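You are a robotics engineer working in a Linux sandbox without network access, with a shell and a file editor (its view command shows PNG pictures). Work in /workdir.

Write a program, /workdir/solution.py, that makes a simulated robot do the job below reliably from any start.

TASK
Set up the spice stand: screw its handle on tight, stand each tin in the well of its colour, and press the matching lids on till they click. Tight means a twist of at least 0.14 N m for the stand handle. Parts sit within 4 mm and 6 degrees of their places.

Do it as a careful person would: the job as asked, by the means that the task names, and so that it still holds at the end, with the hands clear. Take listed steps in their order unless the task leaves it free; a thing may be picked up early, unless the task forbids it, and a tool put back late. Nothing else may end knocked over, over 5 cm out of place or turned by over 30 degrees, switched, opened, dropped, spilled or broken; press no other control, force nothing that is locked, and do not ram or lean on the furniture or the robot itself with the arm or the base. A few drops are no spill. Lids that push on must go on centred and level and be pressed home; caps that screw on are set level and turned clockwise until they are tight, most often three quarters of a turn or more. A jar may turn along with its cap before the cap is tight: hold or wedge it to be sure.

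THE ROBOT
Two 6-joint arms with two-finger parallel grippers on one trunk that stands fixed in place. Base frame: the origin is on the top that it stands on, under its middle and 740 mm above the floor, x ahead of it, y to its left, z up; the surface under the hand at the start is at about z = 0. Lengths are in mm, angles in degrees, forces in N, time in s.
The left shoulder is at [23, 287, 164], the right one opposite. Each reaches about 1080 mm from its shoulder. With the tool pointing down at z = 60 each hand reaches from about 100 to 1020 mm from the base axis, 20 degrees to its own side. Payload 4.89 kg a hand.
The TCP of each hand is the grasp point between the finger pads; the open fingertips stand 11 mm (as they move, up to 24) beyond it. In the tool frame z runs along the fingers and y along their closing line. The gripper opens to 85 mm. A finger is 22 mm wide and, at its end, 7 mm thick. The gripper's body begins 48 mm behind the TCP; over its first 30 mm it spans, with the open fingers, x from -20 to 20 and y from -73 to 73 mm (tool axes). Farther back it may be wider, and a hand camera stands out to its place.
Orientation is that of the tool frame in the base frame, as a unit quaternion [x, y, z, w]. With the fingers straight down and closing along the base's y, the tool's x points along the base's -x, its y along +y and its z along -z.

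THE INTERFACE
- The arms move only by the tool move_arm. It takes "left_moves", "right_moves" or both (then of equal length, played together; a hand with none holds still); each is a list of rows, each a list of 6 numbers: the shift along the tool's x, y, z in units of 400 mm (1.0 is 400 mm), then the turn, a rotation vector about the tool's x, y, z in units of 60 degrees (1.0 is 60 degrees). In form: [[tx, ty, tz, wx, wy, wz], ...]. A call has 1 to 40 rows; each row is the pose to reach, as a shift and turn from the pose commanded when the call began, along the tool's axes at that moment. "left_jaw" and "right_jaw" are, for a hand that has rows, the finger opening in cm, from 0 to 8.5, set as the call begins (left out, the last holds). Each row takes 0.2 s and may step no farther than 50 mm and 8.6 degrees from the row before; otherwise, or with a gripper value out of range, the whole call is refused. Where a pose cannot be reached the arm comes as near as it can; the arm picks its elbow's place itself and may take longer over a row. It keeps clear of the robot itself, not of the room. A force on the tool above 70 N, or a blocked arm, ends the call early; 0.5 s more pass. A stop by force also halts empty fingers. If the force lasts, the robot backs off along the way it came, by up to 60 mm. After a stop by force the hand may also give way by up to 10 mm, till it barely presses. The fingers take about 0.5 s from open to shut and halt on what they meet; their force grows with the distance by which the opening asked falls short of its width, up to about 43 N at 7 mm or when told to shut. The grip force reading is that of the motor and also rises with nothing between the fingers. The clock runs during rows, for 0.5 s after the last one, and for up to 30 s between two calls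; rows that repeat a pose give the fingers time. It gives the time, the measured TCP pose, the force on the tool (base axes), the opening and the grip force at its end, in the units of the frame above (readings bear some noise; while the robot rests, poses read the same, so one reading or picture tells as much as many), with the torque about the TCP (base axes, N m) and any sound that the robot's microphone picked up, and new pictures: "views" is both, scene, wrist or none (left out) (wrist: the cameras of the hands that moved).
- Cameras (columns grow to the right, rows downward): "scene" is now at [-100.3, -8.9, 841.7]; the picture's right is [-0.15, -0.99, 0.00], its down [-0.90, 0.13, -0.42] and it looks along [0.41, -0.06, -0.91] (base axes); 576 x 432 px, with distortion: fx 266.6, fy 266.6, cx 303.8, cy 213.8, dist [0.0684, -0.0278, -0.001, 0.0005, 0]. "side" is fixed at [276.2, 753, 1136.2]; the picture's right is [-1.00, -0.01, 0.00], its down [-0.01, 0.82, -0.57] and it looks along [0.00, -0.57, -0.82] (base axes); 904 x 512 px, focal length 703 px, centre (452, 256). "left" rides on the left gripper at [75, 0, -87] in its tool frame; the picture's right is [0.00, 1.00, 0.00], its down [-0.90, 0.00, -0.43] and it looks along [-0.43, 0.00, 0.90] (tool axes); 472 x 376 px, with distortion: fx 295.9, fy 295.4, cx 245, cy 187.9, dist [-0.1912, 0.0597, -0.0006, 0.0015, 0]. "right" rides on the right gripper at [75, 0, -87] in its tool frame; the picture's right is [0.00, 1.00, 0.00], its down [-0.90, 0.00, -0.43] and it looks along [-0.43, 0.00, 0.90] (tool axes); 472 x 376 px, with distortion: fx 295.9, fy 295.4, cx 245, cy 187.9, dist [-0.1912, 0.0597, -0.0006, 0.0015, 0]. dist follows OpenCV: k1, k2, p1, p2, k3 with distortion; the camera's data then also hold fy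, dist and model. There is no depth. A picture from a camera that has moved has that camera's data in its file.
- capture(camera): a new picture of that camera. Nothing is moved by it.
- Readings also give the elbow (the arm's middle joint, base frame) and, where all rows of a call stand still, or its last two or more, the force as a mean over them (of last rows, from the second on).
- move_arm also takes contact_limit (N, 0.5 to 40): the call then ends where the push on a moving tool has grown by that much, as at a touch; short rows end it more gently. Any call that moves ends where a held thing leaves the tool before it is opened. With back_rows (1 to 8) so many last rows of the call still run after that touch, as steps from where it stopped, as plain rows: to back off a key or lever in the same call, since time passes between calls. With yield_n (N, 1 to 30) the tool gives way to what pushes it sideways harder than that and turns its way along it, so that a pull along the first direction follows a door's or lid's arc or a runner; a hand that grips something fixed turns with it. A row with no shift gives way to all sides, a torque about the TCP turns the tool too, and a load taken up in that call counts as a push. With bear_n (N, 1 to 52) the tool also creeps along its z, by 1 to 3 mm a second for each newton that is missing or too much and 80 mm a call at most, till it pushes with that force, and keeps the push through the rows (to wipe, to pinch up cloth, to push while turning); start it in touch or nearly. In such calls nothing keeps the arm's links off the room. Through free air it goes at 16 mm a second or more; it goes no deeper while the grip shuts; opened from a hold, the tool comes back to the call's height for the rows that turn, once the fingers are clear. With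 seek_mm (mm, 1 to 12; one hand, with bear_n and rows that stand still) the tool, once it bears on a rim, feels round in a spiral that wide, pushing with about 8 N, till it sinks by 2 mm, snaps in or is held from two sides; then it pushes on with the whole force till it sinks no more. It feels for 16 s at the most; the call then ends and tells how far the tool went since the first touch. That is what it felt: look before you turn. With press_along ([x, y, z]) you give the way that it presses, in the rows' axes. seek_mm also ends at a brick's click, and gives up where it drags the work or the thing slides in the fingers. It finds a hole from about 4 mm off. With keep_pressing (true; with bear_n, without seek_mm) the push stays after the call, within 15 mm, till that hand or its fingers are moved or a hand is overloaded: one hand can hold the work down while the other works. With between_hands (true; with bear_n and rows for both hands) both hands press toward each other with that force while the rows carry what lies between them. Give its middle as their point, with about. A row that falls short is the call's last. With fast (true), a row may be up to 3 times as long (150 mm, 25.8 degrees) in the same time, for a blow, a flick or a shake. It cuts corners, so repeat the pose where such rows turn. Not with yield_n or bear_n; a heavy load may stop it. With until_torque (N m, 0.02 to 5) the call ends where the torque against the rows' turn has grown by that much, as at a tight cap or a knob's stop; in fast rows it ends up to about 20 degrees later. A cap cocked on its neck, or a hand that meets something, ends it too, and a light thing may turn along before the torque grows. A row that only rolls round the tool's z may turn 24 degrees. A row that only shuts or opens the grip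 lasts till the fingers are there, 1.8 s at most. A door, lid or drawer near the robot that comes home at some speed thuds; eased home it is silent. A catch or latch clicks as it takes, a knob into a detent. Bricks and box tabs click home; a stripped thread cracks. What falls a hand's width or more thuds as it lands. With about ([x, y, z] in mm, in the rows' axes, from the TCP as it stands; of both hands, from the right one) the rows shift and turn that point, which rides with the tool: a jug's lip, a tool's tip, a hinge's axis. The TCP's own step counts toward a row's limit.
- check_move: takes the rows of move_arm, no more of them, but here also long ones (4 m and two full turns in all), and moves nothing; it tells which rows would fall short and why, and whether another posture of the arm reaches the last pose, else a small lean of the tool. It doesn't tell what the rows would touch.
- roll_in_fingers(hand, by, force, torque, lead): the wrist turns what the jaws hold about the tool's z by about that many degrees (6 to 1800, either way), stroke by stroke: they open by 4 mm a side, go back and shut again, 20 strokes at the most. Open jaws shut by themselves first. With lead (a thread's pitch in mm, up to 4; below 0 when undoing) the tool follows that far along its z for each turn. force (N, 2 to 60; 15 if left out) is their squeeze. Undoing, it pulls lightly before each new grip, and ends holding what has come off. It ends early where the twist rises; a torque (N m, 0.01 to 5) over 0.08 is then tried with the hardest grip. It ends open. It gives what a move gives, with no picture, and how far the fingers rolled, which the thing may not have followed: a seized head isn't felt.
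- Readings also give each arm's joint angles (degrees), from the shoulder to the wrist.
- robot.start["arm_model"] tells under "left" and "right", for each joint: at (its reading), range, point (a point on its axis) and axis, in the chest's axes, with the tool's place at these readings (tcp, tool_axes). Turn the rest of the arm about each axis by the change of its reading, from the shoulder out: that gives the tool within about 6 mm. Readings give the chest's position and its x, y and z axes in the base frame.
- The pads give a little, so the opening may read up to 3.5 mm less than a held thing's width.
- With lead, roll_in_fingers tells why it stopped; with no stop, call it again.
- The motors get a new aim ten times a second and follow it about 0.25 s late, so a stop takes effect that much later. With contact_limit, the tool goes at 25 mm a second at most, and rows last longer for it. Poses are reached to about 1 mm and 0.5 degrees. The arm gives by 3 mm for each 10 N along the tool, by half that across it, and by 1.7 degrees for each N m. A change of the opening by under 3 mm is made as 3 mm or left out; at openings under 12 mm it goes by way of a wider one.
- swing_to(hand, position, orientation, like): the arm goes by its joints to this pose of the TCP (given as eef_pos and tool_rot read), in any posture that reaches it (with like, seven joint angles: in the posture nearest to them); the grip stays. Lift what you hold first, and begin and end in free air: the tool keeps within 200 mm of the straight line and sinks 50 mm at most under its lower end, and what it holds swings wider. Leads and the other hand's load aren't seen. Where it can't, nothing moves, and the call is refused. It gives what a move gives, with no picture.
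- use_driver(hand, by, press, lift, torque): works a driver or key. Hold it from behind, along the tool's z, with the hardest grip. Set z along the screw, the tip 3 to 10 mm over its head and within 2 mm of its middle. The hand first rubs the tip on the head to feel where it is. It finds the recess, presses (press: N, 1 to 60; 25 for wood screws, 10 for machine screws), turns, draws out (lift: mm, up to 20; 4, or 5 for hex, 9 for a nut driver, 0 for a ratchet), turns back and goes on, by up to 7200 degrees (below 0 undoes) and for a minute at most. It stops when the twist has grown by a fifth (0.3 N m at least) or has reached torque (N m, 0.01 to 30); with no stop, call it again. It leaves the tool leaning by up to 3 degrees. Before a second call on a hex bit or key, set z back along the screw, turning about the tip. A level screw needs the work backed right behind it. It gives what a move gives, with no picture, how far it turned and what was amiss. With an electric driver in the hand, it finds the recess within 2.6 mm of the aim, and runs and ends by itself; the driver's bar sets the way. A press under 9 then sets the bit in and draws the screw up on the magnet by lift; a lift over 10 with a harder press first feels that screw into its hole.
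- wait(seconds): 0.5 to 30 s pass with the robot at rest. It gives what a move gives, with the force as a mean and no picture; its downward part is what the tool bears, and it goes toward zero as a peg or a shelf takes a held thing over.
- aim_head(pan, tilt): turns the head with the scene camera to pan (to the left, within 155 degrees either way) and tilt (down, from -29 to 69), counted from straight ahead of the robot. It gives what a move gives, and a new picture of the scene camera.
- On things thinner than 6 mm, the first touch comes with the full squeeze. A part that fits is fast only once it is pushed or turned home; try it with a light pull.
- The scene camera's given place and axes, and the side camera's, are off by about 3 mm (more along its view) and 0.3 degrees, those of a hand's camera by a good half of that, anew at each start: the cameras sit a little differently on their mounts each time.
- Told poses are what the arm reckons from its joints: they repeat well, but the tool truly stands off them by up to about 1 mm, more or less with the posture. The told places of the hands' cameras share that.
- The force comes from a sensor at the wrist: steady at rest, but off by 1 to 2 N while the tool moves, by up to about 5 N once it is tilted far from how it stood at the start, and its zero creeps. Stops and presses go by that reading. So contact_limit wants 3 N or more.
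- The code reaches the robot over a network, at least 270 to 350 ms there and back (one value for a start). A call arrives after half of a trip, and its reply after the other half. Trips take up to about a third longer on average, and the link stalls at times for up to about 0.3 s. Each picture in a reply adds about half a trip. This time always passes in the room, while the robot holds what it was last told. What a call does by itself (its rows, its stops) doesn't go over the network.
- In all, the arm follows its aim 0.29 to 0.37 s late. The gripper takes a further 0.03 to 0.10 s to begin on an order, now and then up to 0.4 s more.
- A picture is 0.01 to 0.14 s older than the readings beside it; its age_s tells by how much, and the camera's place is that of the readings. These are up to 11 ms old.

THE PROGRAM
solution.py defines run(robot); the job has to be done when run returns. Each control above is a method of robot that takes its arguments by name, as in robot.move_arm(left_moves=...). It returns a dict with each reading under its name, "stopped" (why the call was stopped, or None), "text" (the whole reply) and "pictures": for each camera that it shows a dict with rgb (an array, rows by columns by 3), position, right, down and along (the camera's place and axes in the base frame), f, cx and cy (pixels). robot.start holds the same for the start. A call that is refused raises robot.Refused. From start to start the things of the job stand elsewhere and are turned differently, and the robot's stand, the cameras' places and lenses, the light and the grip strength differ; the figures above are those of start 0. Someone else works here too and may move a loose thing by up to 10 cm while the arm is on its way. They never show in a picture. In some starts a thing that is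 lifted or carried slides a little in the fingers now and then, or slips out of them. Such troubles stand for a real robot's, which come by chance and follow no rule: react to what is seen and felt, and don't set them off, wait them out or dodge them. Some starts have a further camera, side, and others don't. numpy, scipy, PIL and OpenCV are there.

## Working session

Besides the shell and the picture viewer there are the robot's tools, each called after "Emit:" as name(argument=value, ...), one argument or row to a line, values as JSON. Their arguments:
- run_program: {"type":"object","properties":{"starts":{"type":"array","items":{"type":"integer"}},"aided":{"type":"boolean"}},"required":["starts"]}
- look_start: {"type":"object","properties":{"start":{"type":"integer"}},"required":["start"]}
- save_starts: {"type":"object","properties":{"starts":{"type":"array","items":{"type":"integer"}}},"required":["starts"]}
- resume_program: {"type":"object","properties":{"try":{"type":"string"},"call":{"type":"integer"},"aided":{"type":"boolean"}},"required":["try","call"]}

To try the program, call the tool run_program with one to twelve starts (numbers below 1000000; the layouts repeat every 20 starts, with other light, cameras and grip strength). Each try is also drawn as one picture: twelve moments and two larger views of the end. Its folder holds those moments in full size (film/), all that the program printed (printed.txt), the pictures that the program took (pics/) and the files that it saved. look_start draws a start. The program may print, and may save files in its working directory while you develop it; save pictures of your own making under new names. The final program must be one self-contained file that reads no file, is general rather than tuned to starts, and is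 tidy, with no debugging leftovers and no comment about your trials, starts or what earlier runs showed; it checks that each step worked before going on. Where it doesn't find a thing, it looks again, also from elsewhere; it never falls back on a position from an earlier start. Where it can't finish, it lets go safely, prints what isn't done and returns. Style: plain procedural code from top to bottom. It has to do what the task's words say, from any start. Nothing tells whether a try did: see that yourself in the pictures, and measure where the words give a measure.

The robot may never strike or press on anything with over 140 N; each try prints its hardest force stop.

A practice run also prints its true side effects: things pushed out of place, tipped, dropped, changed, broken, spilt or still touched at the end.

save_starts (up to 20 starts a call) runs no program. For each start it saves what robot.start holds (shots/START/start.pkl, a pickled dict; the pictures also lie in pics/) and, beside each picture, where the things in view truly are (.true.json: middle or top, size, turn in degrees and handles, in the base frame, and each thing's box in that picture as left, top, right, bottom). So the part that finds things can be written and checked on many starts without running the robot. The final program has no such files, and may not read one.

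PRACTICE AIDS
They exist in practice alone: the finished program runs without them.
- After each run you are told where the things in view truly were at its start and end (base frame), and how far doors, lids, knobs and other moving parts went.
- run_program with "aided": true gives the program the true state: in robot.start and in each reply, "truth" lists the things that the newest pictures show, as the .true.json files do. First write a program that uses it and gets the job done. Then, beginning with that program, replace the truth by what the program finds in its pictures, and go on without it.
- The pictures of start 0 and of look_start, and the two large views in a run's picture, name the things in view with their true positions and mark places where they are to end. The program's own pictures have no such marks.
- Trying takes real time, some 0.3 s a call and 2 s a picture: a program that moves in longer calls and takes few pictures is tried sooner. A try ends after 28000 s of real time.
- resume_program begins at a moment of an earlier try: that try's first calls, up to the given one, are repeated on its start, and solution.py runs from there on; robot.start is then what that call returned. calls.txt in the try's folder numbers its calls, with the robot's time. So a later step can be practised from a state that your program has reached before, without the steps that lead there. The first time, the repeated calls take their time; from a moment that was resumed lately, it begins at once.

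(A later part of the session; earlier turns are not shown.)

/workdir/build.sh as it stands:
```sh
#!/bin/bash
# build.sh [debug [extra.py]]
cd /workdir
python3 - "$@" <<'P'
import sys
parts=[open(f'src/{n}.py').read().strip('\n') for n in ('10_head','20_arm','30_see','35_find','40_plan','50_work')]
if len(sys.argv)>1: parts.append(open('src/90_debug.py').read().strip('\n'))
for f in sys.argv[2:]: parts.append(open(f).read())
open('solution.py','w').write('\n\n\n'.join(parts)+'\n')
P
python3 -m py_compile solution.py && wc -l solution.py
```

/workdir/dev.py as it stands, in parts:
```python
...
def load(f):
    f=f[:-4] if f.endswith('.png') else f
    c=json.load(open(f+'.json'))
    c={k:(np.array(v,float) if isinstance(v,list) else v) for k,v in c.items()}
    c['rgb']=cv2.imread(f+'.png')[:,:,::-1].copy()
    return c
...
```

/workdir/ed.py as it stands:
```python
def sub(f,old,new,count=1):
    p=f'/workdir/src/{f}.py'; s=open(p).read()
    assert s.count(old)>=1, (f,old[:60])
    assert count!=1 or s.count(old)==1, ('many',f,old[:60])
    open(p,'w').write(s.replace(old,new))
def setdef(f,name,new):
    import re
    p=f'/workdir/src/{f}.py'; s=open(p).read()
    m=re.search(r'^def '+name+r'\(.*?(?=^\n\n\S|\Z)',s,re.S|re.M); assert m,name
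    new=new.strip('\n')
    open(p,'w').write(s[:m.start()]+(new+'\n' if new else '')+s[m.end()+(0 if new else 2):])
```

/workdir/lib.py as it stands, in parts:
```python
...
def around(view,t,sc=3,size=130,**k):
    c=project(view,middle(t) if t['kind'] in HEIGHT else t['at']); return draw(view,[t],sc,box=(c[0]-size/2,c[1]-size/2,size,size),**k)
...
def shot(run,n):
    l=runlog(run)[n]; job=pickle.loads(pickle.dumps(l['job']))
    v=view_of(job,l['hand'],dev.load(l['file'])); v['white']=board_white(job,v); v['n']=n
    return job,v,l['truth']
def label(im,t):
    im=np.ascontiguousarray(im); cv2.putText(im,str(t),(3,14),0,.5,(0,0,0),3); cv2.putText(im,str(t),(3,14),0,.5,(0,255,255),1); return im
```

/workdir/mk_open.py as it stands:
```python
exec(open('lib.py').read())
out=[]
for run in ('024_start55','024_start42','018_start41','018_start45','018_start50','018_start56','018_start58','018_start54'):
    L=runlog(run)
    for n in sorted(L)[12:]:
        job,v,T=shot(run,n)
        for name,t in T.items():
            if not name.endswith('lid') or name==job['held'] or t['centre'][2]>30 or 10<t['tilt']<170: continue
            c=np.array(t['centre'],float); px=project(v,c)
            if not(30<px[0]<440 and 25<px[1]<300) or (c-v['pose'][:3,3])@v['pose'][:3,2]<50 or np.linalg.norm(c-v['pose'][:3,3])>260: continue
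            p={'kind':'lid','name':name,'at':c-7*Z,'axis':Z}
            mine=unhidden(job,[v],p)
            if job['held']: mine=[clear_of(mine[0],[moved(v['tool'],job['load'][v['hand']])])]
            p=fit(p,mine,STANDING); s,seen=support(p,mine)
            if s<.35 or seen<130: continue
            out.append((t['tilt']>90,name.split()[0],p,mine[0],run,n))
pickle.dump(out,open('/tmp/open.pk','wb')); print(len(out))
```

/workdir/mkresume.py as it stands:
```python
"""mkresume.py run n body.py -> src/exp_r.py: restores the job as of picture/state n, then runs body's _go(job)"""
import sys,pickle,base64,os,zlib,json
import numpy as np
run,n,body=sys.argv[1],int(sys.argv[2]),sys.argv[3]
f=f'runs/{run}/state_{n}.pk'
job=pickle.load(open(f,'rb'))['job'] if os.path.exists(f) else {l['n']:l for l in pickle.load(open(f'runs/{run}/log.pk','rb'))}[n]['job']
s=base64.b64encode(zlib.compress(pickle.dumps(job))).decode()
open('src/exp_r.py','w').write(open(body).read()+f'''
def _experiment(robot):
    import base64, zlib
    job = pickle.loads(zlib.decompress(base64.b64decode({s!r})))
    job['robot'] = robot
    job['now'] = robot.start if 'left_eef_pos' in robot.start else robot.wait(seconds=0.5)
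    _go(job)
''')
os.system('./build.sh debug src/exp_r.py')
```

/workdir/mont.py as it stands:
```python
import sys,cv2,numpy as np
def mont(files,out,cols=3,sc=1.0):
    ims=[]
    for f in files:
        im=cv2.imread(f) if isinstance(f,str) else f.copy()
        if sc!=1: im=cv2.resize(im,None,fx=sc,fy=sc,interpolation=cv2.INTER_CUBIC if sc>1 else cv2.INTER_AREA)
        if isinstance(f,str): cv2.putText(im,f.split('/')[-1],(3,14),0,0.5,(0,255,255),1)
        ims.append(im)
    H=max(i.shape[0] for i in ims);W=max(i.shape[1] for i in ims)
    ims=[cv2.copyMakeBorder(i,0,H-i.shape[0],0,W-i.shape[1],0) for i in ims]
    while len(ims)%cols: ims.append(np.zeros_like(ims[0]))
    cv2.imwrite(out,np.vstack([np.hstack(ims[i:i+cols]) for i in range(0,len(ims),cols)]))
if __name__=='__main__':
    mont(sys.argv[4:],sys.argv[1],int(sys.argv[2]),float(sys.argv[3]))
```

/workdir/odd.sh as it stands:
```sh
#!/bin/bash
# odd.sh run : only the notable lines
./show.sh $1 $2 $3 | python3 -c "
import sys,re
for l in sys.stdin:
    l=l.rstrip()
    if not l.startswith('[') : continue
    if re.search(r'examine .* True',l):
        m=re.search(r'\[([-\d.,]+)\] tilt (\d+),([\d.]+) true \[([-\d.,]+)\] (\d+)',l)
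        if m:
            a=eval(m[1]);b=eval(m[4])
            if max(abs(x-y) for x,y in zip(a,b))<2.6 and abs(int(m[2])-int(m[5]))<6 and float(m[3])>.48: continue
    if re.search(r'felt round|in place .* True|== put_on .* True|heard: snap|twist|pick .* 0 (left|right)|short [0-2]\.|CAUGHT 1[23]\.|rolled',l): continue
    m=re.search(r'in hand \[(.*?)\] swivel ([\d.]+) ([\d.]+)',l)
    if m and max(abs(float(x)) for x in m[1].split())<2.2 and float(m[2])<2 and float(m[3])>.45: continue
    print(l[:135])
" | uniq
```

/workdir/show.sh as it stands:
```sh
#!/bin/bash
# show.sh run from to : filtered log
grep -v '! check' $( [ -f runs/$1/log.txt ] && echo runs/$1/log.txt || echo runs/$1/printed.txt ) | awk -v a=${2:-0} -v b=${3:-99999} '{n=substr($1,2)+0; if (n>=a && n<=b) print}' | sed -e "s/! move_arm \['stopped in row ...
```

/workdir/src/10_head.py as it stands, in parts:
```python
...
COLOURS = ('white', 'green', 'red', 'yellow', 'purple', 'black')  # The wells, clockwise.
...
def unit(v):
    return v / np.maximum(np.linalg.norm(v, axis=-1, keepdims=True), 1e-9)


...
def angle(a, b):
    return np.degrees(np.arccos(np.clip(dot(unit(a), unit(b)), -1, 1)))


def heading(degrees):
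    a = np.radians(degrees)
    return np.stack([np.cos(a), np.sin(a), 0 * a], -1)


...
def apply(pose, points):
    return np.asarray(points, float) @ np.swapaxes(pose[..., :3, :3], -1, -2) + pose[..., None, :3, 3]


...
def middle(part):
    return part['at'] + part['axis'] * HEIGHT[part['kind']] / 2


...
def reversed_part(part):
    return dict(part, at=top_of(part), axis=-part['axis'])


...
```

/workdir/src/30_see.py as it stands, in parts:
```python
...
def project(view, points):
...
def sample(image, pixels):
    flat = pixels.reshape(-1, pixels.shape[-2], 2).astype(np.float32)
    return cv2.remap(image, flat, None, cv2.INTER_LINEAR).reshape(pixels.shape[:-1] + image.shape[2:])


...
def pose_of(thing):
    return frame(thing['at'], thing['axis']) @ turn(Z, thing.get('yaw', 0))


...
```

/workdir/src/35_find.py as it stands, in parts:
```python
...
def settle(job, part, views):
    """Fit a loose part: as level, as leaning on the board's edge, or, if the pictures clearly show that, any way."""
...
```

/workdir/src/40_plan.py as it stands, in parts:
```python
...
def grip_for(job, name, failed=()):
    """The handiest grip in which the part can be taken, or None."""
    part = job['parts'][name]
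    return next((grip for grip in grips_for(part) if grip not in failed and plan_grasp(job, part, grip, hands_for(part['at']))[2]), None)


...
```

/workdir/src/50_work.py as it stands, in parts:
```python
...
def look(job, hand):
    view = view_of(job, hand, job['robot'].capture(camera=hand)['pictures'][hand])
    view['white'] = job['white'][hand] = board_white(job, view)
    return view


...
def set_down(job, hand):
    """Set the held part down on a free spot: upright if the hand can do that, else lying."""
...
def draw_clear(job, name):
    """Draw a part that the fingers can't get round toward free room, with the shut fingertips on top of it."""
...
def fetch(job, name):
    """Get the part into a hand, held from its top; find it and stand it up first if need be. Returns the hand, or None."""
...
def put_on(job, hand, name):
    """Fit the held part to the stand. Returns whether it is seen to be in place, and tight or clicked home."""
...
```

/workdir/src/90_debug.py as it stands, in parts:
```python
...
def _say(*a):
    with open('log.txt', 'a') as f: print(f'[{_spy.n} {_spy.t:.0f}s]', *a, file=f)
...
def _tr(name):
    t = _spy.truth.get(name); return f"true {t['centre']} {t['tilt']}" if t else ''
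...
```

Emit:
resume_program(
  try="024_start55",
  call=211,
  aided=true,
)

```text
start 55: the program ran to its end; ended at 635 s after 196 calls; force stops 0; side effects: none; picture: runs/025_start55/film.png
truly, at the start (base frame, mm): spice stand middle [304.0, 13.0, 30.0], turned -90.0 degrees; yellow spice tin middle [403.0, 389.0, 30.0], turned 146.0 degrees; red spice tin middle [242.0, 165.0, 36.0], turned 7.0 degrees; green spice tin middle [432.0, 311.0, 36.0], turned -169.0 degrees; white spice tin middle [166.0, 238.0, 36.0], turned 140.0 degrees; black spice tin middle [365.0, 199.0, 36.0], turned -5.0 degrees; purple spice tin middle [304.0, 193.0, 36.0], turned -90.0 degrees; yellow tin lid middle [214.0, -234.0, 17.0], turned 90.0 degrees; red tin lid middle [255.0, -298.0, 17.0], turned 92.0 degrees; green tin lid middle [304.0, -152.0, 17.0], turned 90.0 degrees; white tin lid middle [391.0, -198.0, 17.0], turned -138.0 degrees; black tin lid middle [214.0, -152.0, 17.0], turned 90.0 degrees; purple tin lid middle [418.0, -280.0, 17.0], turned 90.0 degrees; stand handle middle [327.0, -446.0, 15.0], turned -99.0 degrees; spice stand leaflet middle [580.0, -30.0, 133.0], turned -92.0 degrees; white prep board middle [304.0, 13.0, 5.0], turned -90.0 degrees
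truly, at the end (base frame, mm): spice stand middle [304.0, 13.0, 30.0], turned -90.0 degrees; yellow spice tin middle [403.0, 390.0, 30.0], turned 146.0 degrees; red spice tin middle [242.0, 165.0, 36.0], turned 7.0 degrees; green spice tin middle [432.0, 311.0, 36.0], turned -169.0 degrees; white spice tin middle [166.0, 238.0, 36.0], turned 140.0 degrees; black spice tin middle [365.0, 199.0, 36.0], turned -5.0 degrees; purple spice tin middle [304.0, 193.0, 36.0], turned -90.0 degrees; yellow tin lid middle [523.0, -574.0, 7.0], turned -72.0 degrees; red tin lid middle [273.0, -249.0, 17.0], turned 9.0 degrees; green tin lid middle [499.0, -425.0, 7.0], turned 135.0 degrees; white tin lid middle [375.0, -175.0, 17.0], turned 18.0 degrees; black tin lid middle [196.0, -150.0, 17.0], turned 33.0 degrees; purple tin lid middle [373.0, -299.0, 17.0], turned 98.0 degrees; stand handle middle [327.0, -446.0, 15.0], turned -99.0 degrees; white prep board middle [304.0, 13.0, 5.0], turned -90.0 degrees; spice stand leaflet middle [580.0, -30.0, 133.0], turned -92.0 degrees
```

```bash
cd /workdir && ./show.sh 025_start55 | cut -c1-140
```

```text
[6 336s] NAMING 3 11 missing [green lid,yellow lid,purple lid]
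[6 336s] SEARCH white lid True [372.8,-169.3,17.0] tilt 0 true [370.0,-167.0,17.0] 180
[9 345s] examine white lid True [373.0,-168.2,17.0] tilt 0,0.69 true [370.0,-167.0,17.0] 180
[9 345s] NAMING 2 11 missing [green lid,yellow lid,purple lid]
[11 348s] examine white lid True [372.9,-168.2,17.0] tilt 0,0.68 true [370.0,-167.0,17.0] 180
[11 348s] NAMING 0 11 missing [handle,green lid,yellow lid,purple lid]
[16 357s] in hand [ 1.9 -0.4 -3.2] swivel 1.5 0.74 [370.8,-167.9,49.9] tilt 2
[16 357s] pick white lid 0 right 50.5 
[16 357s] == FETCH white lid right true [370.0,-168.0,47.0] 179
[24 368s] set down [ 375. -174. 94.]
[30 374s] NAMING 3 13 missing [yellow lid]
[30 374s] SEARCH green lid True [495.2,-431.3,7.0] tilt 0 true [493.0,-429.0,7.0] 180
[33 382s] examine green lid True [495.5,-431.2,7.0] tilt 0,0.79 true [493.0,-429.0,7.0] 180
[33 382s] NAMING 1 11 missing []
[35 385s] examine green lid True [495.6,-431.3,7.0] tilt 0,0.77 true [493.0,-429.0,7.0] 180
[40 393s] in hand [ 1.7 0.8 -1.4] swivel 0.1 0.76 [495.2,-429.5,38.5] tilt 0
[40 393s] pick green lid 0 right 50.5 
[40 393s] == FETCH green lid right true [494.0,-429.0,37.0] 180
[43 396s] in hand [ 0.8 0.1 -1.4] swivel 2.3 0.81 [499.6,-424.0,32.9] tilt 2
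[48 404s] set down [ 499. -424. 84.]
[51 407s] examine red lid True [298.3,-249.5,17.0] tilt 180,0.63 true [296.0,-248.0,17.0] 180
[51 407s] pick red lid 0 FAILED 50.5 
[54 412s] examine red lid True [297.1,-248.1,17.0] tilt 180,0.78 true [296.0,-248.0,17.0] 180
[56 414s] examine red lid True [297.1,-248.6,17.0] tilt 180,0.8 true [296.0,-248.0,17.0] 180
[61 422s] in hand [-0. -1.5 1. ] swivel 0.1 0.83 [298.1,-249.3,46.5] tilt 180
[61 422s] pick red lid 60 right 50.2 17
[64 429s] in hand [-1.1 2.1 0.1] swivel 0.1 0.82 [276.9,-250.3,60.9] tilt 90
[68 437s] set down [ 247. -213. 99.]
[72 445s] examine red lid True [276.4,-248.2,35.5] tilt 90,0.74 true [275.0,-248.0,35.0] 90
[74 448s] examine red lid True [276.2,-248.5,35.5] tilt 90,0.73 true [275.0,-248.0,35.0] 90
[79 455s] pick red lid 60 right 50.5 17
[83 464s] in hand [-2.8 1.1 0.3] swivel 0.0 0.78 [276.7,-250.2,39.6] tilt 0
[88 473s] set down [ 295. -309. 66.]
[91 478s] examine red lid True [276.1,-250.0,17.0] tilt 0,0.79 true [274.0,-249.0,17.0] 0
[93 480s] examine red lid True [276.1,-249.8,17.0] tilt 0,0.8 true [274.0,-249.0,17.0] 0
[98 488s] pick red lid 0 right 50.8 
[98 488s] == FETCH red lid right true [274.0,-249.0,47.0] 0
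[106 499s] set down [ 274. -249. 94.]
[109 503s] examine yellow lid True [502.7,-572.0,25.5] tilt 90,0.85 true [502.0,-572.0,25.0] 90
[111 505s] examine yellow lid True [503.0,-572.2,25.5] tilt 90,0.85 true [502.0,-572.0,25.0] 90
[116 513s] pick yellow lid 60 right 50.5 17
[119 520s] in hand [ 2.4 1.1 -0.5] swivel 0.0 0.79 [526.1,-576.3,34.5] tilt 0
[124 530s] set down [ 464. -596. 53.]
[127 534s] examine yellow lid True [524.5,-573.9,7.0] tilt 0,0.79 true [524.0,-573.0,7.0] 0
[129 536s] examine yellow lid True [524.5,-574.2,7.0] tilt 0,0.76 true [524.0,-573.0,7.0] 0
[134 544s] in hand [ 1.2 1.4 -0.9] swivel 0.1 0.8 [526.1,-574.6,38.2] tilt 0
[134 544s] pick yellow lid 0 right 50.8 
[134 544s] == FETCH yellow lid right true [525.0,-574.0,37.0] 0
[142 555s] set down [ 523. -574. 84.]
[145 559s] examine purple lid True [401.5,-275.1,35.5] tilt 90,0.78 true [400.0,-274.0,35.0] 90
[147 561s] examine purple lid True [401.6,-275.0,35.5] tilt 90,0.79 true [400.0,-274.0,35.0] 90
[152 570s] pick purple lid 60 right 50.5 17
[155 575s] in hand [ 0.1 0.5 -1.6] swivel 0.1 0.84 [376.8,-301.0,42.3] tilt 0
[160 584s] set down [ 396. -359. 62.]
[163 589s] examine purple lid True [374.9,-300.9,17.0] tilt 0,0.82 true [373.0,-300.0,17.0] 0
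[165 591s] examine purple lid True [375.0,-300.7,17.0] tilt 0,0.82 true [373.0,-300.0,17.0] 0
[170 599s] pick purple lid 0 right 50.2 
[170 599s] == FETCH purple lid right true [373.0,-300.0,47.0] 0
[178 611s] set down [ 374. -299. 94.]
[181 614s] examine black lid True [221.9,-144.9,17.0] tilt 0,0.65 true [220.0,-144.0,17.0] 180
[183 616s] examine black lid True [221.8,-144.9,17.0] tilt 0,0.65 true [220.0,-144.0,17.0] 180
[188 623s] pick black lid 0 right 50.8 
[188 623s] == FETCH black lid right true [220.0,-146.0,48.0] 180
[196 635s] set down [ 199. -150. 93.]
[196 635s] cpu 23 real 622 {check_move: 25,41,move_arm: 126,488,capture: 45,70}
```

```bash
cd /workdir && cat > t_g.py <<'E'
exec(open('lib.py').read())
ims=[]
for n,name in ((9,'white'),(11,'white'),(33,'green'),(35,'green'),(51,'red'),(181,'black'),(183,'black'),(91,'red'),(165,'purple')):
    job,v,T=shot('025_start55',n); p=job['parts'][name+' lid']; p=p if p['axis'][2]>0 else reversed_part(p); p=settle(job,p,[v])
    eye=v['pose'][:3,3]-middle(p); ring,pose=heading(np.arange(0,360,6)),pose_of(p)
    far=ring[ring@unit(eye@pose[:3,:3]*[1,1,0])<-.5]
    px=project(v,apply(pose,[far*r+Z*h for h,r in ((2.5,16),(2.5,18),(2.5,20),(2.5,22),(4.5,22.4),(6.5,22.4))]))
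    light=np.log(sample(v['rgb'],px).max(-1)+25)[:,sample(v['clear'],px).all(0)]
    print(n,name,light.shape,angle(eye,Z).round(),np.median(np.ptp(light,axis=0)).round(2),np.median(light,1).round(2))
    ims.append(label(around(v,p,3,110),n))
mont(ims,'v/a.png',3)
E
python3 t_g.py
```

```text
9 white (6, 20) 22.0 0.25 [5.23 5.15 5.04 5.14 5.25 5.3 ]
11 white (6, 20) 27.0 0.26 [5.09 5.02 4.91 4.96 5.09 5.15]
33 green (6, 20) 22.0 0.22 [4.48 4.39 4.29 4.37 4.46 4.5 ]
35 green (6, 20) 28.0 0.23 [4.38 4.3  4.17 4.25 4.36 4.41]
51 red (6, 20) 23.0 0.28 [5.09 5.07 5.   5.08 5.24 5.3 ]
181 black (6, 20) 23.0 0.19 [3.87 3.85 3.79 3.74 3.76 3.81]
183 black (6, 20) 28.0 0.21 [3.8  3.76 3.71 3.65 3.72 3.76]
91 red (6, 20) 23.0 0.03 [5.34 5.34 5.33 5.32 5.32 5.32]
165 purple (6, 20) 28.0 0.05 [4.92 4.91 4.9  4.89 4.88 4.87]
```

View /workdir/v/a.png

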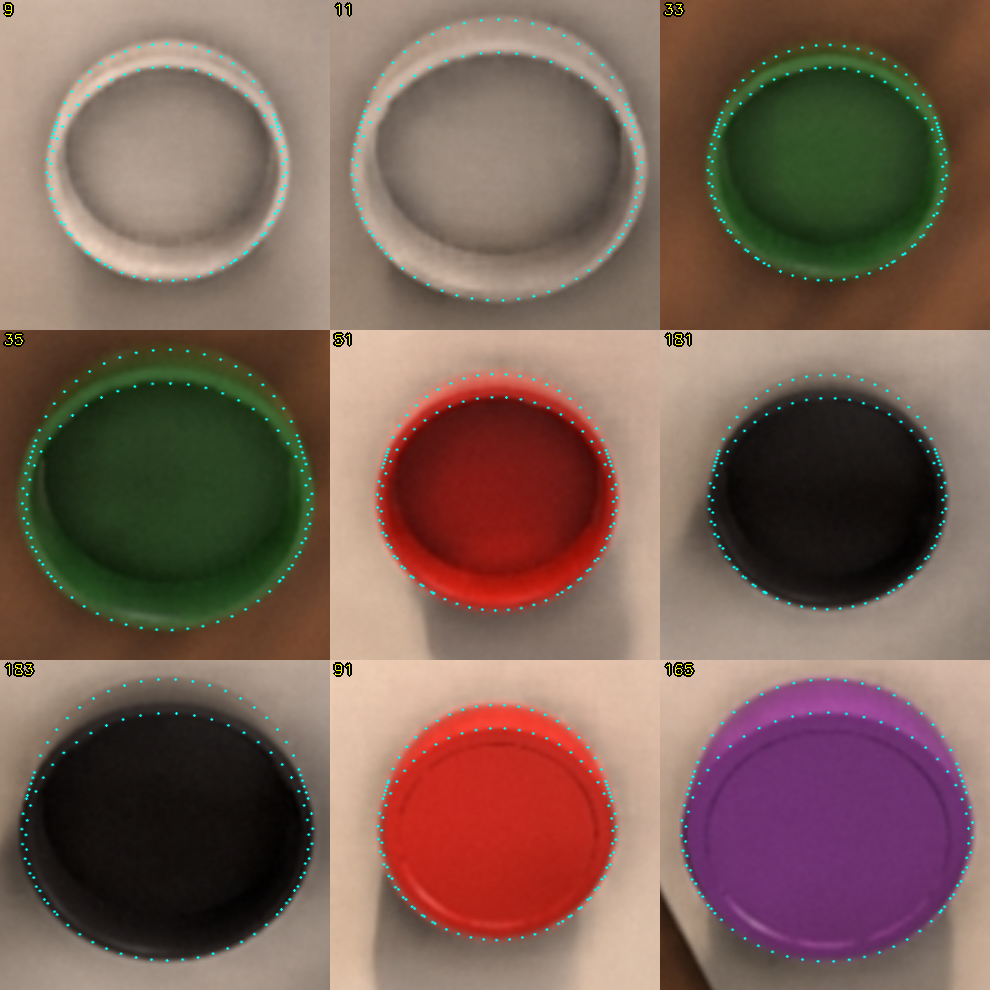

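```bash
cd /workdir && sed -i "s/for run in ('024_start55',/for run in ('025_start55','024_start55',/; s/for n in sorted(L)\[12:\]:/for n in sorted(L)[0 if '025' in run else 12:]:/" mk_open.py && OMP_NUM_THREADS=1 python3 mk_open.py; cat > t_g.py <<'E'
exec(open('lib.py').read())
D=pickle.load(open('/tmp/open.pk','rb'))
def feats(p,v):
    eye=v['pose'][:3,3]-middle(p); ring,pose=heading(np.arange(0,360,6)),pose_of(p)
    far=ring[ring@unit(eye@pose[:3,:3]*[1,1,0])<-.5]
    px=project(v,apply(pose,[far*r+Z*h for h,r in ((2.5,14),(2.5,16),(2.5,18),(2.5,20),(2.5,22),(4.5,22.4),(6.5,22.4))]))
    light=np.log(sample(v['rgb'],px).max(-1)+20)[:,sample(v['clear'],px).all(0)]
    if light.shape[1]<8: return [np.nan]*4
    m=np.median(light-light.mean(0),1); chord=np.linspace(m[0],m[-1],len(m))
    return (chord-m).max(), min(m[0],m[-1])-m.min(), np.abs(np.diff(m,2)).sum(), angle(eye,Z)
R=np.array([(o,COLOURS.index(c),*feats(p,v)) for o,c,p,v,*_ in D]); np.set_printoptions(suppress=True,linewidth=170)
ok=(R[:,-1]>17)&(R[:,-1]<62)&np.isfinite(R).all(1); print((ok&(R[:,0]==1)).sum(),(ok&(R[:,0]==0)).sum())
for nm,f in (('chord',R[:,2]),('valley',R[:,3]),('curv',R[:,4])):
    print(nm,'closed',np.sort(f[ok&(R[:,0]==0)])[-10:].round(2),'open',np.sort(f[ok&(R[:,0]==1)])[:14].round(2))
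for k in np.flatnonzero(ok&(R[:,0]==1)):
    if '025' in D[k][4] and R[k,-1]<30: print(D[k][5],R[k].round(2))
E
python3 t_g.py
```

```text
313
52 216
chord closed [0.02 0.02 0.02 0.02 0.02 0.03 0.03 0.03 0.03 0.04] open [0.   0.   0.03 0.05 0.06 0.06 0.07 0.07 0.07 0.08 0.08 0.09 0.09 0.1 ]
valley closed [0.01 0.01 0.01 0.01 0.01 0.01 0.01 0.01 0.01 0.02] open [0.   0.   0.   0.   0.   0.   0.   0.   0.   0.   0.01 0.01 0.03 0.04]
curv closed [0.07 0.07 0.07 0.08 0.08 0.08 0.09 0.09 0.1  0.11] open [0.1  0.14 0.17 0.19 0.19 0.2  0.23 0.23 0.23 0.24 0.25 0.25 0.25 0.25]
9 [ 1.    0.    0.2   0.19  0.34 22.43]
11 [ 1.    0.    0.24  0.24  0.39 27.43]
33 [ 1.    1.    0.07  0.    0.2  21.36]
35 [ 1.    1.    0.09  0.05  0.23 26.71]
51 [ 1.    2.    0.21  0.14  0.36 22.67]
56 [ 1.    2.    0.17  0.1   0.23 29.92]
91 [ 1.    5.    0.2   0.    1.02 28.16]
181 [ 1.    5.    0.08  0.05  0.25 22.79]
183 [ 1.    5.    0.11  0.09  0.26 28.08]
```

```bash
cd /workdir && cat > e9.py <<'E'
exec(open('ed.py').read())
setdef('35_find','lid_right_way_round','''
def lid_right_way_round(part, view):
    """The lid with its open side toward the camera if a shaded corner shows inside it, with its top if it looks flat."""
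    eye = view['pose'][:3, 3] - middle(part)
    facing = part if part['axis'] @ eye > 0 else reversed_part(part)
    ring, pose = heading(np.arange(0, 360, 6)), pose_of(facing)
    far = ring[ring @ unit(eye @ pose[:3, :3] * [1, 1, 0]) < -0.5]
    floor_and_wall = [(2.5, 14), (2.5, 16), (2.5, 18), (2.5, 20), (2.5, 22), (4.5, 22.4), (6.5, 22.4)]
    pixels = project(view, apply(pose, [far * r + Z * h for h, r in floor_and_wall]))
    light = np.log(sample(view['rgb'], pixels).max(-1) + 20)[:, sample(view['clear'], pixels).all(0)]
    if light.shape[1] < 8 or not 17 < angle(eye, facing['axis']) < 62 or np.linalg.norm(eye) > 260:
        return part
    light = np.median(light - light.mean(0), 1)
    shade = np.abs(np.diff(light, 2)).sum() + 2 * (np.linspace(light[0], light[-1], len(light)) - light).max()
    return reversed_part(facing) if shade > 0.24 else facing if shade < 0.1 else part
''')
E
python3 e9.py; cat > src/b1.py <<'E'
def _go(job):
    names = [c + ' lid' for c in ('white', 'green', 'black')]
    for name in names: job['last'][name] = middle(job['parts'].pop(name))
    for name in names:
        hand = fetch(job, name); _say('== FETCH', name, hand, _tr(name))
        if hand: set_down(job, hand)
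E
python3 mkresume.py 024_start55 211 src/b1.py
```

```text
1853 solution.py
```

Emit:
resume_program(
  try="024_start55",
  call=211,
  aided=true,
)

```text
start 55: the program ran to its end; ended at 728 s after 224 calls; force stops 0; side effects: none; picture: runs/026_start55/film.png
truly, at the start (base frame, mm): spice stand middle [304.0, 13.0, 30.0], turned -90.0 degrees; yellow spice tin middle [403.0, 389.0, 30.0], turned 146.0 degrees; red spice tin middle [242.0, 165.0, 36.0], turned 7.0 degrees; green spice tin middle [432.0, 311.0, 36.0], turned -169.0 degrees; white spice tin middle [166.0, 238.0, 36.0], turned 140.0 degrees; black spice tin middle [365.0, 199.0, 36.0], turned -5.0 degrees; purple spice tin middle [304.0, 193.0, 36.0], turned -90.0 degrees; yellow tin lid middle [214.0, -234.0, 17.0], turned 90.0 degrees; red tin lid middle [255.0, -298.0, 17.0], turned 92.0 degrees; green tin lid middle [304.0, -152.0, 17.0], turned 90.0 degrees; white tin lid middle [391.0, -198.0, 17.0], turned -138.0 degrees; black tin lid middle [214.0, -152.0, 17.0], turned 90.0 degrees; purple tin lid middle [418.0, -280.0, 17.0], turned 90.0 degrees; stand handle middle [327.0, -446.0, 15.0], turned -99.0 degrees; spice stand leaflet middle [580.0, -30.0, 133.0], turned -92.0 degrees; white prep board middle [304.0, 13.0, 5.0], turned -90.0 degrees
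truly, at the end (base frame, mm): spice stand middle [304.0, 13.0, 30.0], turned -90.0 degrees; yellow spice tin middle [403.0, 390.0, 30.0], turned 146.0 degrees; red spice tin middle [242.0, 165.0, 36.0], turned 7.0 degrees; green spice tin middle [432.0, 311.0, 36.0], turned -169.0 degrees; white spice tin middle [166.0, 238.0, 36.0], turned 140.0 degrees; black spice tin middle [365.0, 199.0, 36.0], turned -5.0 degrees; purple spice tin middle [304.0, 193.0, 36.0], turned -90.0 degrees; yellow tin lid middle [502.0, -572.0, 25.0], turned 51.0 degrees; red tin lid middle [296.0, -248.0, 17.0], turned -12.0 degrees; green tin lid middle [499.0, -424.0, 7.0], turned -32.0 degrees; white tin lid middle [382.0, -172.0, 17.0], turned 96.0 degrees; black tin lid middle [199.0, -175.0, 17.0], turned 24.0 degrees; purple tin lid middle [400.0, -274.0, 35.0], turned 59.0 degrees; stand handle middle [327.0, -446.0, 15.0], turned -99.0 degrees; white prep board middle [304.0, 13.0, 5.0], turned -90.0 degrees; spice stand leaflet middle [580.0, -30.0, 133.0], turned -92.0 degrees
```

```bash
cd /workdir && ./odd.sh 026_start55 | cut -c1-140; cat > src/b2.py <<'E'
def _go(job):
    job['parts']['handle'] = {'kind': 'handle', 'name': 'handle', 'axis': unit(np.array([.34, .94, 0]))}
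    job['parts']['handle']['at'] = np.array([436., -299, 25]) - 46.5 * job['parts']['handle']['axis']
    look(job, 'right'); _say('TRUTH', _tr('handle'), 'grip', grip_for(job, 'handle'))
    for k in range(2): draw_clear(job, 'handle')
    draw_clear(job, 'red tin'); draw_clear(job, 'white lid'); draw_clear(job, 'black tin')
    hand = fetch(job, 'handle'); _say('== FETCH', hand)
    _say('== PUT', put_on(job, hand, 'handle'))
E
python3 mkresume.py 018_start58 66 src/b2.py
```

```text
[6 336s] NAMING 2 10 missing [green lid]
[6 336s] SEARCH white lid True [372.9,-169.3,17.0] tilt 0 true [370.0,-167.0,17.0] 180
[9 344s] examine white lid True [373.0,-168.1,17.0] tilt 180,0.44 true [370.0,-167.0,17.0] 180
[9 344s] NAMING 2 11 missing [green lid]
[9 344s] pick white lid 0 FAILED 50.2
[12 350s] examine white lid True [370.8,-170.3,12.3] tilt 3,0.42 true [370.0,-167.0,17.0] 180
[12 350s] NAMING 3 8 missing []
[12 350s] pick white lid 60 FAILED 50.2 17
[15 360s] examine white lid True [372.8,-168.1,17.0] tilt 0,0.66 true [370.0,-167.0,17.0] 180
[17 362s] examine white lid True [373.0,-167.9,17.0] tilt 0,0.65 true [370.0,-167.0,17.0] 180
[22 369s] in hand [-6.4 0.5 17.3] swivel 6.1 0.64 [374.7,-168.6,29.2] tilt 6
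[22 369s] pick white lid 15 right 50.5 17
[30 382s] set down [ 380. -178. 112.]
[33 387s] examine white lid True [371.5,-172.8,17.0] tilt 0,0.55 true [369.0,-172.0,17.0] 180
[39 400s] examine white lid True [387.4,-166.1,17.0] tilt 180,0.37 true [386.0,-164.0,17.0] 180
[39 400s] DRAW CLEAR white lid [387.4,-166.1,17.0] tilt 180 true [386.0,-164.0,17.0] 180
[39 400s] MAKE ROOM white lid
[42 404s] examine white lid True [386.1,-169.2,10.9] tilt 177,0.59 true [386.0,-164.0,17.0] 180
[42 404s] pick white lid 60 FAILED 50.5 17
[45 410s] examine white lid True [385.8,-168.2,17.0] tilt 180,0.47 true [386.0,-164.0,17.0] 180
[51 421s] examine white lid True [397.5,-150.9,7.4] tilt 171,0.7 true [393.0,-154.0,17.0] 180
[51 421s] DRAW CLEAR white lid [397.5,-150.9,7.4] tilt 171 true [393.0,-154.0,17.0] 180
[51 421s] MAKE ROOM white lid
[54 424s] examine white lid True [398.6,-151.8,17.0] tilt 180,0.51 true [393.0,-154.0,17.0] 180
[60 435s] DRAW CLEAR white lid [383.2,-162.5,17.0] tilt 180 true [385.0,-160.0,17.0] 180
[60 435s] MAKE ROOM white lid
[70 449s] in hand [-2.2 -1.1 1.5] swivel 0.1 0.55 [386.2,-161.5,44.8] tilt 180
[70 449s] pick white lid 60 right 50.5 17
[73 455s] in hand [ 3.6 0. -2.5] swivel 1.6 0.81 [374.0,-179.2,61.0] tilt 88
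[77 464s] set down [ 365. -222. 100.]
[88 481s] pick white lid 60 right 50.2 17
[92 490s] in hand [-5.7 0. 5.3] swivel 0.2 0.33 [374.1,-175.9,33.6] tilt 0
[97 500s] set down [ 408. -120. 66.]
[106 516s] DRAW CLEAR white lid [383.5,-171.8,17.0] tilt 0 true [382.0,-172.0,17.0] 0
[106 516s] MAKE ROOM white lid
[106 516s] == FETCH white lid None true [382.0,-172.0,17.0] 0
[109 520s] examine green lid True [492.4,-429.3,12.7] tilt 177,0.56 true [493.0,-429.0,7.0] 180
[109 520s] pick green lid 0 FAILED 50.2
[119 536s] pick green lid 60 right 50.5 17
[126 551s] set down [ 475. -386. 89.]
[132 562s] NAMING 0 9 missing [purple tin]
[137 571s] pick green lid 60 right 50.8 17
[141 582s] in hand [-1. 2.3 1. ] swivel 0.0 0.77 [501.3,-426.0,31.3] tilt 0
[146 591s] set down [ 467. -478. 56.]
[149 596s] NAMING 0 12 missing [purple tin]
[151 598s] NAMING 0 12 missing [purple tin]
[156 606s] == FETCH green lid right true [500.0,-424.0,37.0] 1
[164 617s] set down [ 499. -425. 84.]
[167 622s] examine black lid True [220.5,-145.0,18.7] tilt 6,0.78 true [220.0,-144.0,17.0] 180
[167 622s] NAMING 0 11 missing [purple tin]
[169 624s] NAMING 0 12 missing [purple tin]
[170 626s] pick black lid 0 FAILED 50.5
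[173 630s] NAMING 0 12 missing [purple tin]
[175 636s] NAMING 0 12 missing [purple tin]
[180 649s] pick black lid 60 right 50.5 17
[187 663s] set down [ 155. -159. 101.]
[191 671s] NAMING 0 12 missing [purple tin]
[193 676s] NAMING 1 12 missing [purple tin]
[198 685s] in hand [-1.5 0.3 -0. ] swivel 6.9 0.79 [202.1,-169.7,66.7] tilt 83
[198 685s] pick black lid 60 right 50.2 17
[201 690s] in hand [-1.2 -1.2 2.7] swivel 7.6 0.78 [201.3,-175.4,39.2] tilt 8
[206 700s] set down [ 187. -112. 66.]
[209 704s] NAMING 0 11 missing [purple tin]
[211 708s] NAMING 0 11 missing [purple tin]
[216 716s] == FETCH black lid right true [199.0,-175.0,48.0] 1
[224 727s] set down [ 199. -174. 93.]
[224 727s] cpu 48 real 729 {check_move: 29,48,move_arm: 143,556,capture: 52,79}
1855 solution.py
```

Emit:
resume_program(
  try="018_start58",
  call=66,
  aided=true,
)

```text
start 58: the program ran to its end; ended at 384 s after 104 calls; force stops 0; side effects: none; picture: runs/027_start58/film.png
truly, at the start (base frame, mm): spice stand middle [313.0, -47.0, 30.0], turned -90.0 degrees; yellow spice tin middle [354.0, 319.0, 32.0], turned 132.0 degrees; red spice tin middle [113.0, 115.0, 23.0], turned 91.0 degrees; green spice tin middle [460.0, 211.0, 36.0], turned -116.0 degrees; white spice tin middle [113.0, 247.0, 23.0], turned 88.0 degrees; black spice tin middle [390.0, 116.0, 36.0], turned 23.0 degrees; purple spice tin middle [313.0, 133.0, 36.0], turned -90.0 degrees; yellow tin lid middle [223.0, -294.0, 17.0], turned 90.0 degrees; red tin lid middle [470.0, -299.0, 15.0], turned -11.0 degrees; green tin lid middle [327.0, -256.0, 17.0], turned -20.0 degrees; white tin lid middle [403.0, -212.0, 17.0], turned 90.0 degrees; black tin lid middle [223.0, -212.0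, 17.0], turned 90.0 degrees; purple tin lid middle [294.0, -368.0, 17.0], turned 22.0 degrees; stand handle middle [411.0, -394.0, 22.0], turned -52.0 degrees; spice stand leaflet middle [583.0, -47.0, 133.0], turned -90.0 degrees; white prep board middle [313.0, -47.0, 5.0], turned -90.0 degrees
truly, at the end (base frame, mm): spice stand middle [311.0, -48.0, 30.0], turned -99.0 degrees; yellow spice tin middle [354.0, 320.0, 32.0], turned 132.0 degrees; red spice tin middle [137.0, 115.0, 23.0], turned 90.0 degrees; green spice tin middle [460.0, 211.0, 36.0], turned -116.0 degrees; white spice tin middle [113.0, 247.0, 23.0], turned 88.0 degrees; black spice tin middle [419.0, 99.0, 36.0], turned 23.0 degrees; purple spice tin middle [313.0, 133.0, 36.0], turned -90.0 degrees; yellow tin lid middle [223.0, -294.0, 17.0], turned 90.0 degrees; red tin lid middle [475.0, -301.0, 14.0], turned -11.0 degrees; green tin lid middle [327.0, -256.0, 17.0], turned -20.0 degrees; white tin lid middle [412.0, -200.0, 17.0], turned 90.0 degrees; black tin lid middle [223.0, -212.0, 17.0], turned 90.0 degrees; purple tin lid middle [294.0, -368.0, 17.0], turned 22.0 degrees; stand handle middle [311.0, -48.0, 83.0], turned -119.0 degrees; white prep board middle [313.0, -47.0, 5.0], turned -90.0 degrees; spice stand leaflet middle [583.0, -47.0, 133.0], turned -90.0 degrees
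```

```bash
cd /workdir && wc -l src/*.py && cat show.sh odd.sh build.sh
```

```text
   211 src/10_head.py
   288 src/20_arm.py
   242 src/30_see.py
   391 src/35_find.py
   131 src/40_plan.py
   486 src/50_work.py
    82 src/90_debug.py
     6 src/b1.py
     8 src/b2.py
    39 src/exp1.py
    28 src/exp2.py
    13 src/exp3.py
    35 src/exp4.py
    15 src/exp_r.py
    19 src/run.py
  1994 total
#!/bin/bash
# show.sh run from to : filtered log
grep -v '! check' $( [ -f runs/$1/log.txt ] && echo runs/$1/log.txt || echo runs/$1/printed.txt ) | awk -v a=${2:-0} -v b=${3:-99999} '{n=substr($1,2)+0; if (n>=a && n<=b) print}' | sed -e "s/! move_arm \['stopped in row \([0-9]*\) (\([lr]\)[a-z]* hand): TOUCH'\]/touch r\1/" -e 's/, /,/g' -e "s/[()']//g" -e 's/  */ /g' | cut -c1-170
#!/bin/bash
# odd.sh run : only the notable lines
./show.sh $1 $2 $3 | python3 -c "
import sys,re
for l in sys.stdin:
    l=l.rstrip()
    if not l.startswith('[') : continue
    if re.search(r'examine .* True',l):
        m=re.search(r'\[([-\d.,]+)\] tilt (\d+),([\d.]+) true \[([-\d.,]+)\] (\d+)',l)
        if m:
            a=eval(m[1]);b=eval(m[4])
            if max(abs(x-y) for x,y in zip(a,b))<2.6 and abs(int(m[2])-int(m[5]))<6 and float(m[3])>.48: continue
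    if re.search(r'felt round|in place .* True|== put_on .* True|heard: snap|twist|pick .* 0 (left|right)|short [0-2]\.|CAUGHT 1[23]\.|rolled',l): continue
    m=re.search(r'in hand \[(.*?)\] swivel ([\d.]+) ([\d.]+)',l)
    if m and max(abs(float(x)) for x in m[1].split())<2.2 and float(m[2])<2 and float(m[3])>.45: continue
    print(l[:135])
" | uniq
#!/bin/bash
# build.sh [debug [extra.py]]
cd /workdir
python3 - "$@" <<'P'
import sys
parts=[open(f'src/{n}.py').read().strip('\n') for n in ('10_head','20_arm','30_see','35_find','40_plan','50_work')]
if len(sys.argv)>1: parts.append(open('src/90_debug.py').read().strip('\n'))
for f in sys.argv[2:]: parts.append(open(f).read())
open('solution.py','w').write('\n\n\n'.join(parts)+'\n')
P
python3 -m py_compile solution.py && wc -l solution.py
```

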